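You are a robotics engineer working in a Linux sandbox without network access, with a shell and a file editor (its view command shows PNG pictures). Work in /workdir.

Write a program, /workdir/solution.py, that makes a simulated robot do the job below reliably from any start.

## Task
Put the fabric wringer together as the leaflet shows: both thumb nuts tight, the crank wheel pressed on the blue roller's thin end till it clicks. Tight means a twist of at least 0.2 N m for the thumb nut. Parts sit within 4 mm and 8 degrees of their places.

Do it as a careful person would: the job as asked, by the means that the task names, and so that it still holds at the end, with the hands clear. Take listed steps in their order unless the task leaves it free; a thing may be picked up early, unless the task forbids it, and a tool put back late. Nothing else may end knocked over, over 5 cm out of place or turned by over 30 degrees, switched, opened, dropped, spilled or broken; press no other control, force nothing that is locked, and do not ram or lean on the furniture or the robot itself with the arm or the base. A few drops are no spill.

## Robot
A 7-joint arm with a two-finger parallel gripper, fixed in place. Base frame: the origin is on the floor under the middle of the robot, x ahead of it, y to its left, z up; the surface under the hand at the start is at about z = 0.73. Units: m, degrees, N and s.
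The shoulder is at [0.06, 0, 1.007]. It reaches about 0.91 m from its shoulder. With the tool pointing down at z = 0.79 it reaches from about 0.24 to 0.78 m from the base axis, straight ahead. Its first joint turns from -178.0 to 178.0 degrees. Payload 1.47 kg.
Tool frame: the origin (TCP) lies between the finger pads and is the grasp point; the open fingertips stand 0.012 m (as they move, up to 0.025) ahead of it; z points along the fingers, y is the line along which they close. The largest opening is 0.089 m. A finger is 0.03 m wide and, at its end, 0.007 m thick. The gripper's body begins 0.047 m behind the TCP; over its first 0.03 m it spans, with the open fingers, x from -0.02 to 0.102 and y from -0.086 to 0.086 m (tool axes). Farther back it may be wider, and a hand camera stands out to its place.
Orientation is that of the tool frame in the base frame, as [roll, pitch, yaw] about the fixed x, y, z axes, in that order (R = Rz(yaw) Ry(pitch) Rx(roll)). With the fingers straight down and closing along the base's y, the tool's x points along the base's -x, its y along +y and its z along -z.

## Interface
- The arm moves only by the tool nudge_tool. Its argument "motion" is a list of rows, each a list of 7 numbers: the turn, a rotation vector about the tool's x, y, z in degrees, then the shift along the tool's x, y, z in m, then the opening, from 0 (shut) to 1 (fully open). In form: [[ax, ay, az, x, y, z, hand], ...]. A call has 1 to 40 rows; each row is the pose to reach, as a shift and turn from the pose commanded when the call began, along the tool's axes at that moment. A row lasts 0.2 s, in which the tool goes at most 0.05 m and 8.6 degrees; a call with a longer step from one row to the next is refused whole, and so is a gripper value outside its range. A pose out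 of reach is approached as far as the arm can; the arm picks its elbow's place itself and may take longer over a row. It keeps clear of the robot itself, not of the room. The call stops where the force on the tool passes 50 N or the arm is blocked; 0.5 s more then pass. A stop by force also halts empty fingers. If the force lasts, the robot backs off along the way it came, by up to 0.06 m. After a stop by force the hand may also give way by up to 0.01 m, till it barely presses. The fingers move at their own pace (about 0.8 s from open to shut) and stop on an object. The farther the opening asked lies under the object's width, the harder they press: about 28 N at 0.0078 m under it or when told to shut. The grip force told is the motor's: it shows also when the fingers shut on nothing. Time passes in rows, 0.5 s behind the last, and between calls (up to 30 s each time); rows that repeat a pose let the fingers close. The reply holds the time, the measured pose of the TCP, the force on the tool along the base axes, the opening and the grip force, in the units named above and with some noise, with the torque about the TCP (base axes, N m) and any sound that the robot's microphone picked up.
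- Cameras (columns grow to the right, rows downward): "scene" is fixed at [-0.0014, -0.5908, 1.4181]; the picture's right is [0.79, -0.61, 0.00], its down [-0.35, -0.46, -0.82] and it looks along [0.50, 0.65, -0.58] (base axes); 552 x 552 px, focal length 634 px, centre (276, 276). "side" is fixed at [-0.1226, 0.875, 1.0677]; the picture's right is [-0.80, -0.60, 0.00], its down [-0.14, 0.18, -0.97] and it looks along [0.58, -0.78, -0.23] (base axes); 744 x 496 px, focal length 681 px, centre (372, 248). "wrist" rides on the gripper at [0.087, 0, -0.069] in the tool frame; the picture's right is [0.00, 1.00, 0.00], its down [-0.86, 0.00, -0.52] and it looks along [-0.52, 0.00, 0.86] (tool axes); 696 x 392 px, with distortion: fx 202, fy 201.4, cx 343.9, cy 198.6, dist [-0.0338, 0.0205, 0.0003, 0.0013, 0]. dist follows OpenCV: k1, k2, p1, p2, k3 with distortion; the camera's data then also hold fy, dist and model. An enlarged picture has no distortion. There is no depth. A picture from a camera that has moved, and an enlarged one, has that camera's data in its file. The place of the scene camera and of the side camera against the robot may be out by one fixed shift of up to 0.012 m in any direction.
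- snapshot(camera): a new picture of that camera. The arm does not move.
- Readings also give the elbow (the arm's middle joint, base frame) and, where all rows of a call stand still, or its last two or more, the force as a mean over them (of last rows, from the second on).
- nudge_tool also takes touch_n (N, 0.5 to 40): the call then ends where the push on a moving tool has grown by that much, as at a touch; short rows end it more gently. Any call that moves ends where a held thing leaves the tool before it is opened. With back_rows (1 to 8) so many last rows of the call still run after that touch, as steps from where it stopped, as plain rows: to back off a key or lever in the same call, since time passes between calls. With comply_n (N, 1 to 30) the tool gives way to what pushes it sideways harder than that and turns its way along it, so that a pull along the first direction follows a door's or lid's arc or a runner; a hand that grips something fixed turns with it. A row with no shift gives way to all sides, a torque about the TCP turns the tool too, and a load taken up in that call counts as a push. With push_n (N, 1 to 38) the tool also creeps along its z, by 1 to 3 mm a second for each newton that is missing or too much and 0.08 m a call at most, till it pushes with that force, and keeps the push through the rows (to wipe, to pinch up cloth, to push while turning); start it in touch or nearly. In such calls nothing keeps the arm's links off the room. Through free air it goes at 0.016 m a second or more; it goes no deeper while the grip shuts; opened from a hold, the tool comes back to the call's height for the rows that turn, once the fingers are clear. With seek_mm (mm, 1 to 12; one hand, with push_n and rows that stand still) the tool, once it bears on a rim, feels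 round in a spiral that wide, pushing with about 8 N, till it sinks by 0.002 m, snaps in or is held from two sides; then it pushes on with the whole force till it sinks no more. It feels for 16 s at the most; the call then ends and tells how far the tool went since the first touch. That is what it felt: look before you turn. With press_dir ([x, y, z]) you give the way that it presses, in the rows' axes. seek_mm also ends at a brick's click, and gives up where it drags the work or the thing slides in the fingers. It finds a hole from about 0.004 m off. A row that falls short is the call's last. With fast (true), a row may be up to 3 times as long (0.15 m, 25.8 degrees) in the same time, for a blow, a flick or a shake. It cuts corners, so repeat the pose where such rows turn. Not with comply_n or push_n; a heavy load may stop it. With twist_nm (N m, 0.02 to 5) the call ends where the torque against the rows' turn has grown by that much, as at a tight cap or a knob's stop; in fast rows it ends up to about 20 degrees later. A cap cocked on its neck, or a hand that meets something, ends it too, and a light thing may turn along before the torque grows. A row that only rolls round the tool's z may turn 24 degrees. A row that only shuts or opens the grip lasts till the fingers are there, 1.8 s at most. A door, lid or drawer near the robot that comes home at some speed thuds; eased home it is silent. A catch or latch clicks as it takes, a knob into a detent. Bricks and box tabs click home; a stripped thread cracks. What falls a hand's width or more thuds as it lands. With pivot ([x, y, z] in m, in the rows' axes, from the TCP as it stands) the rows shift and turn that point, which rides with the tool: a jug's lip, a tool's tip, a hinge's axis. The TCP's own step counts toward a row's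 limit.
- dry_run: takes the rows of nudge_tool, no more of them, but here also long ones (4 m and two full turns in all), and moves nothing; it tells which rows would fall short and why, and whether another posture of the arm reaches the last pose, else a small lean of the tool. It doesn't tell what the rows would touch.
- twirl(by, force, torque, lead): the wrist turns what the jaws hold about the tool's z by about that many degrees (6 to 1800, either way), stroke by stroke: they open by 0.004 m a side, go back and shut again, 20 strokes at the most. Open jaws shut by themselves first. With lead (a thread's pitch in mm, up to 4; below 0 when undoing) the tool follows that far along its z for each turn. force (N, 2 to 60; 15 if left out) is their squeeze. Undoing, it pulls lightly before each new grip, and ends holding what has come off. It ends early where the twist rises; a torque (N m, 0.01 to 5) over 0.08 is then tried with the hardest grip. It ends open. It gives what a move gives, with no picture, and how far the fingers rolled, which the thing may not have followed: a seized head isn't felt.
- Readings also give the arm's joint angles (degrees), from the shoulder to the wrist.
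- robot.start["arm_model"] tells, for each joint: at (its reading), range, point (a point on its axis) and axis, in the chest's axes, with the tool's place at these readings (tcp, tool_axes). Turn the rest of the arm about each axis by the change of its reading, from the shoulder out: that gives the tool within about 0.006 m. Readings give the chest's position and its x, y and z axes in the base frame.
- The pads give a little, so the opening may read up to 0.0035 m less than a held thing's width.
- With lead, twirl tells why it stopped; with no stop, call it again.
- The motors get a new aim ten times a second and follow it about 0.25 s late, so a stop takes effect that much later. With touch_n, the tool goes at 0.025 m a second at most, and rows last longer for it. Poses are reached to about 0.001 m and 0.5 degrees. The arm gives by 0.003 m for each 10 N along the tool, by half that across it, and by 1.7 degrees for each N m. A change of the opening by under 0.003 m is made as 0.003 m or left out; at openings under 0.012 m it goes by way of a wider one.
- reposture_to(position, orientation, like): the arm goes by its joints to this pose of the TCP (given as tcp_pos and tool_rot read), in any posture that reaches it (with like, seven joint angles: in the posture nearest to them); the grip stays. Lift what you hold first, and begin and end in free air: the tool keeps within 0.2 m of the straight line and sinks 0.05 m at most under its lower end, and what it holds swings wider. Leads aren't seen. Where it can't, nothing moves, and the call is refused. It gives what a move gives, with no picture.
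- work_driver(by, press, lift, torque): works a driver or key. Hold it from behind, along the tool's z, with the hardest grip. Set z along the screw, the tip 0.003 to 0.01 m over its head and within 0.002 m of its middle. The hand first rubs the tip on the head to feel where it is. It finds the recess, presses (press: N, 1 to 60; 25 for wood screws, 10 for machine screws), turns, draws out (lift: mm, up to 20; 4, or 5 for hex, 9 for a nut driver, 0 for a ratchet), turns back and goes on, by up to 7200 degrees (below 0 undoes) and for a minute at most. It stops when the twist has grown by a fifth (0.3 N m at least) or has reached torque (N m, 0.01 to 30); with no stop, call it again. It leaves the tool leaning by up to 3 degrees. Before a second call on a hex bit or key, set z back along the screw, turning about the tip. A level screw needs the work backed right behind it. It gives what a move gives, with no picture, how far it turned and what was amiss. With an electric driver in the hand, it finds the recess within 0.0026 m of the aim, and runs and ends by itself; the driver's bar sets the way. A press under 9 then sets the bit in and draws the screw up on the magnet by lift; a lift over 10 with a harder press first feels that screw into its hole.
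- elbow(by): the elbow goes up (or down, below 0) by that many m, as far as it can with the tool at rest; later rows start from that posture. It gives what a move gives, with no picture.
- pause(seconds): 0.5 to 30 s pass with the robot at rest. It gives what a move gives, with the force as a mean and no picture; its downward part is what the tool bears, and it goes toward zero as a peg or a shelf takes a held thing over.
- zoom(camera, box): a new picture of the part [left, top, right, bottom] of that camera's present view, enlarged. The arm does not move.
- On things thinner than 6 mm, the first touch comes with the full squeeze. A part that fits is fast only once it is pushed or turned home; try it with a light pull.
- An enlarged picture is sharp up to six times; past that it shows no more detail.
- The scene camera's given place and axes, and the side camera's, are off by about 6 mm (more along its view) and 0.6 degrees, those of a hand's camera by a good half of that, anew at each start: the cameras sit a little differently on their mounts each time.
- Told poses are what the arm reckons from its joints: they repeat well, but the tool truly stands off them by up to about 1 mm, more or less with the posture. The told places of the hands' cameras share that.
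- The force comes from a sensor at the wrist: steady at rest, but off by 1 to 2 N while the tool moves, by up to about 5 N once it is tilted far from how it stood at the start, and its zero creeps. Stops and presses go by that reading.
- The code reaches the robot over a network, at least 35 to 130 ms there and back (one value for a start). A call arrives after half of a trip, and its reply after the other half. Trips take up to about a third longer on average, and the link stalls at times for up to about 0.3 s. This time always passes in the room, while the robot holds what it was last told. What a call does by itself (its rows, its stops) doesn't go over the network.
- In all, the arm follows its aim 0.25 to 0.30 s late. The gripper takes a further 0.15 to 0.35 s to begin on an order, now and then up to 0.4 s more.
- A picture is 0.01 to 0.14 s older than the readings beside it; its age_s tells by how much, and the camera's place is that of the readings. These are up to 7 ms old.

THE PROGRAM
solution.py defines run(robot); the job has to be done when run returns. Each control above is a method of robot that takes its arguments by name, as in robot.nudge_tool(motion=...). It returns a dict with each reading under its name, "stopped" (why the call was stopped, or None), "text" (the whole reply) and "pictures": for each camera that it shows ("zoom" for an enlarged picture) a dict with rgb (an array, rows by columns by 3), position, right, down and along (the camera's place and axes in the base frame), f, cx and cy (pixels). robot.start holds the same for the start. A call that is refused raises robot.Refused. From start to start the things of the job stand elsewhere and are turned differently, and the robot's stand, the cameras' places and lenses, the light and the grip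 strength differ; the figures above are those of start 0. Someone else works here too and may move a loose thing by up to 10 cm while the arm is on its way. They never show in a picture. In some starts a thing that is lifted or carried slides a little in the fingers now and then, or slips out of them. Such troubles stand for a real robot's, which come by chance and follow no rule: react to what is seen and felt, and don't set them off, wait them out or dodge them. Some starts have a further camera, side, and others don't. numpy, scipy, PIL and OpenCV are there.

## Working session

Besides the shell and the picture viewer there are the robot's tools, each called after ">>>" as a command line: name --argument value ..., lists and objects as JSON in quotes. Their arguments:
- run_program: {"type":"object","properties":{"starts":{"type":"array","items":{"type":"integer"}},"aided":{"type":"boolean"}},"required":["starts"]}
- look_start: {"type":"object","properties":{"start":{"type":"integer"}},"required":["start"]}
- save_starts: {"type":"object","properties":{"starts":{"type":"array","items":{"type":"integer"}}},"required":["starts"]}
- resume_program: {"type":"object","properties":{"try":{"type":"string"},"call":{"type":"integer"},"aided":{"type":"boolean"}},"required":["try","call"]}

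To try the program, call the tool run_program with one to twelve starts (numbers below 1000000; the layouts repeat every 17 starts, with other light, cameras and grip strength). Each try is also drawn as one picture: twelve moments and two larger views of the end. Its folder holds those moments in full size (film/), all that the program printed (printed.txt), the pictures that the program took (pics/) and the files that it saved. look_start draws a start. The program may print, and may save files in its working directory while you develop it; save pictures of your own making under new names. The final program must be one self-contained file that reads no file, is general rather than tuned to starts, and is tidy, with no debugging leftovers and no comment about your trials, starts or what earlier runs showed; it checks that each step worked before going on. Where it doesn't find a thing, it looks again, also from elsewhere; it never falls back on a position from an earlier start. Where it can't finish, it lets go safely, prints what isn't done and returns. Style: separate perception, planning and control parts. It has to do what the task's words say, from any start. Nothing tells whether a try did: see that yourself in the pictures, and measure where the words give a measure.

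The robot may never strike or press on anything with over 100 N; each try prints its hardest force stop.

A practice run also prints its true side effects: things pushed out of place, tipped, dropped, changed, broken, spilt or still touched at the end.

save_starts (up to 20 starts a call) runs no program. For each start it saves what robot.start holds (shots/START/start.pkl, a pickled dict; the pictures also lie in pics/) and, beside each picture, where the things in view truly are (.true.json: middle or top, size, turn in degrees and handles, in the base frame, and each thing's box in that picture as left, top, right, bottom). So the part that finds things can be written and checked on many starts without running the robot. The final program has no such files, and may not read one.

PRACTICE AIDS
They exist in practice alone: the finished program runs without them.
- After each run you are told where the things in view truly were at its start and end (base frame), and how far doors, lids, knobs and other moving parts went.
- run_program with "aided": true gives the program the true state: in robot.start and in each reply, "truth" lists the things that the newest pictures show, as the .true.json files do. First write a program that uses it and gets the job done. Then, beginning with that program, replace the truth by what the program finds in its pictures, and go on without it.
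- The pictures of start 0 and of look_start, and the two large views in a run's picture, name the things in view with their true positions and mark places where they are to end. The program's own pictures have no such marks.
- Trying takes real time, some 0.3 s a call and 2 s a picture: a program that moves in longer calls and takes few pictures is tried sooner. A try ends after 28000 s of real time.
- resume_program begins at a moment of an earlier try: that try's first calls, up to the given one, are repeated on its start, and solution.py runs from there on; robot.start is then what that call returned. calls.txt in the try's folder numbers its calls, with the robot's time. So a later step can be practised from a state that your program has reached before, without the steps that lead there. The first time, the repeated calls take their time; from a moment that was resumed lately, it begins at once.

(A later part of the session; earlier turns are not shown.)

View /workdir/dev/ends086.png

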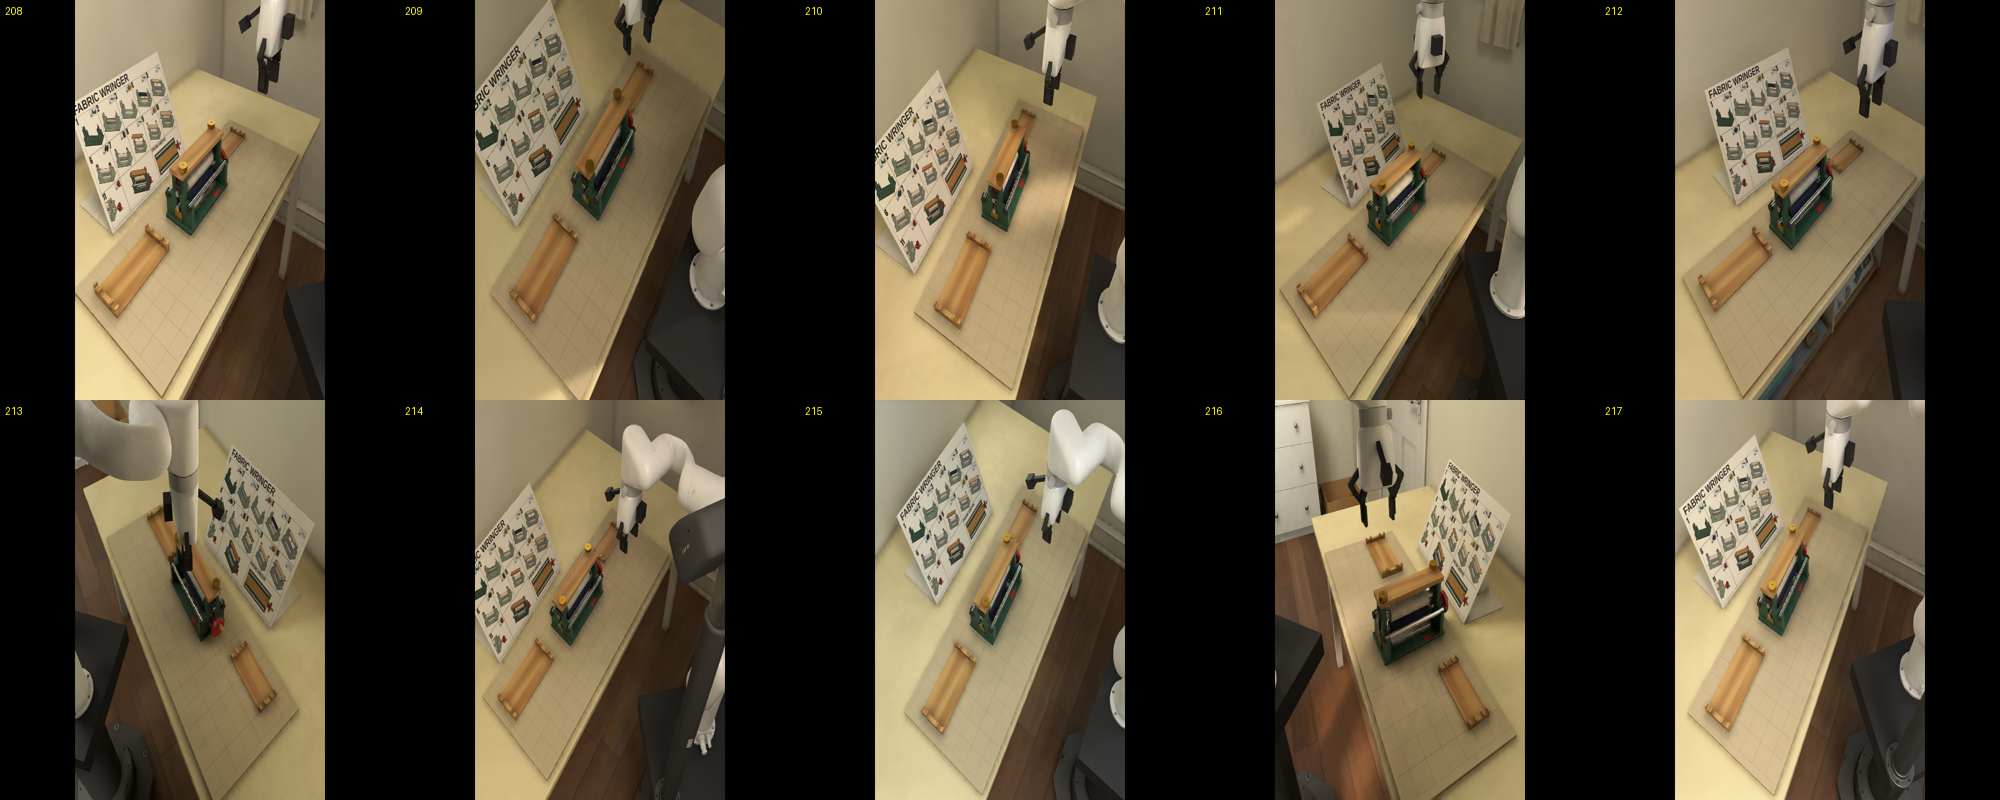

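```bash
cd /workdir && cmp solution.py runs/086_start217/solution.py && echo identical; grep -n "TIGHT" solution.py; sed -n 2864,2902p solution.py; python -c "import math;print(math.hypot(.494-.469,.342-.322))"
```

```text
identical
2563:    THREAD, PITCH, TIGHT = 6 * MM, 1 * MM, 0.35
2873:            rolled, why = self.arm.twirl(360 * turns, self.PITCH, self.TIGHT)
        """Turns the nut that sits on its stud down till it is tight; else takes it off again."""
        load, self.hand.load, turned = self.hand.load, None, 0
        for _ in range(5):
            if self.arm.width < NUT.across + 4 * MM:
                self.arm.set_opening(NUT.across + 8 * MM)
            left = max(0, self.THREAD - turned / 360 * self.PITCH)
            place = apply(self.bench.frame @ seat, left * Z + self.plan.grip.pose[:3, 3])
            self.hand.move(pose(place, downward(heading(self.arm.aim[:3, 0]))))
            turns = min(3, 1 + left / self.PITCH)
            rolled, why = self.arm.twirl(360 * turns, self.PITCH, self.TIGHT)
            turned += rolled
            if "rose to the torque" in why:
                if turned / 360 * self.PITCH > self.THREAD / 2:
                    return
                break
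        self.unscrew(load, turned)
        raise Setback("it doesn't come down tight")

    def unscrew(self, load, degrees):
        """Takes a nut off its stud and puts it back on the mat."""
        while degrees > -720 and self.arm.width > NUT.across + 2 * MM:
            degrees -= max(360, self.arm.twirl(-1080, -self.PITCH)[0])
        self.arm.set_opening(0)
        self.hand.load = load
        if self.arm.feel(shifted(self.arm.aim, 0.02 * Z), 6):
            self.hand.let_go()
        else:
            self.set_down(self.origin)

    def press_home(self, step, seat):
        """Pushes the wheel along the roller's thin end till it clicks, and evens out the play."""
        for newtons in (4, 6, 8, 10, 13):
            if not self.arm.clicked:
                self.lower(step, seat, -0.016, newtons)
        if not self.arm.clicked:
            self.back_off(step, seat, step.entry + 4 * MM)
            raise Setback("it doesn't click")
        self.back_off(step, seat, 0)

0.03201562118716427
```

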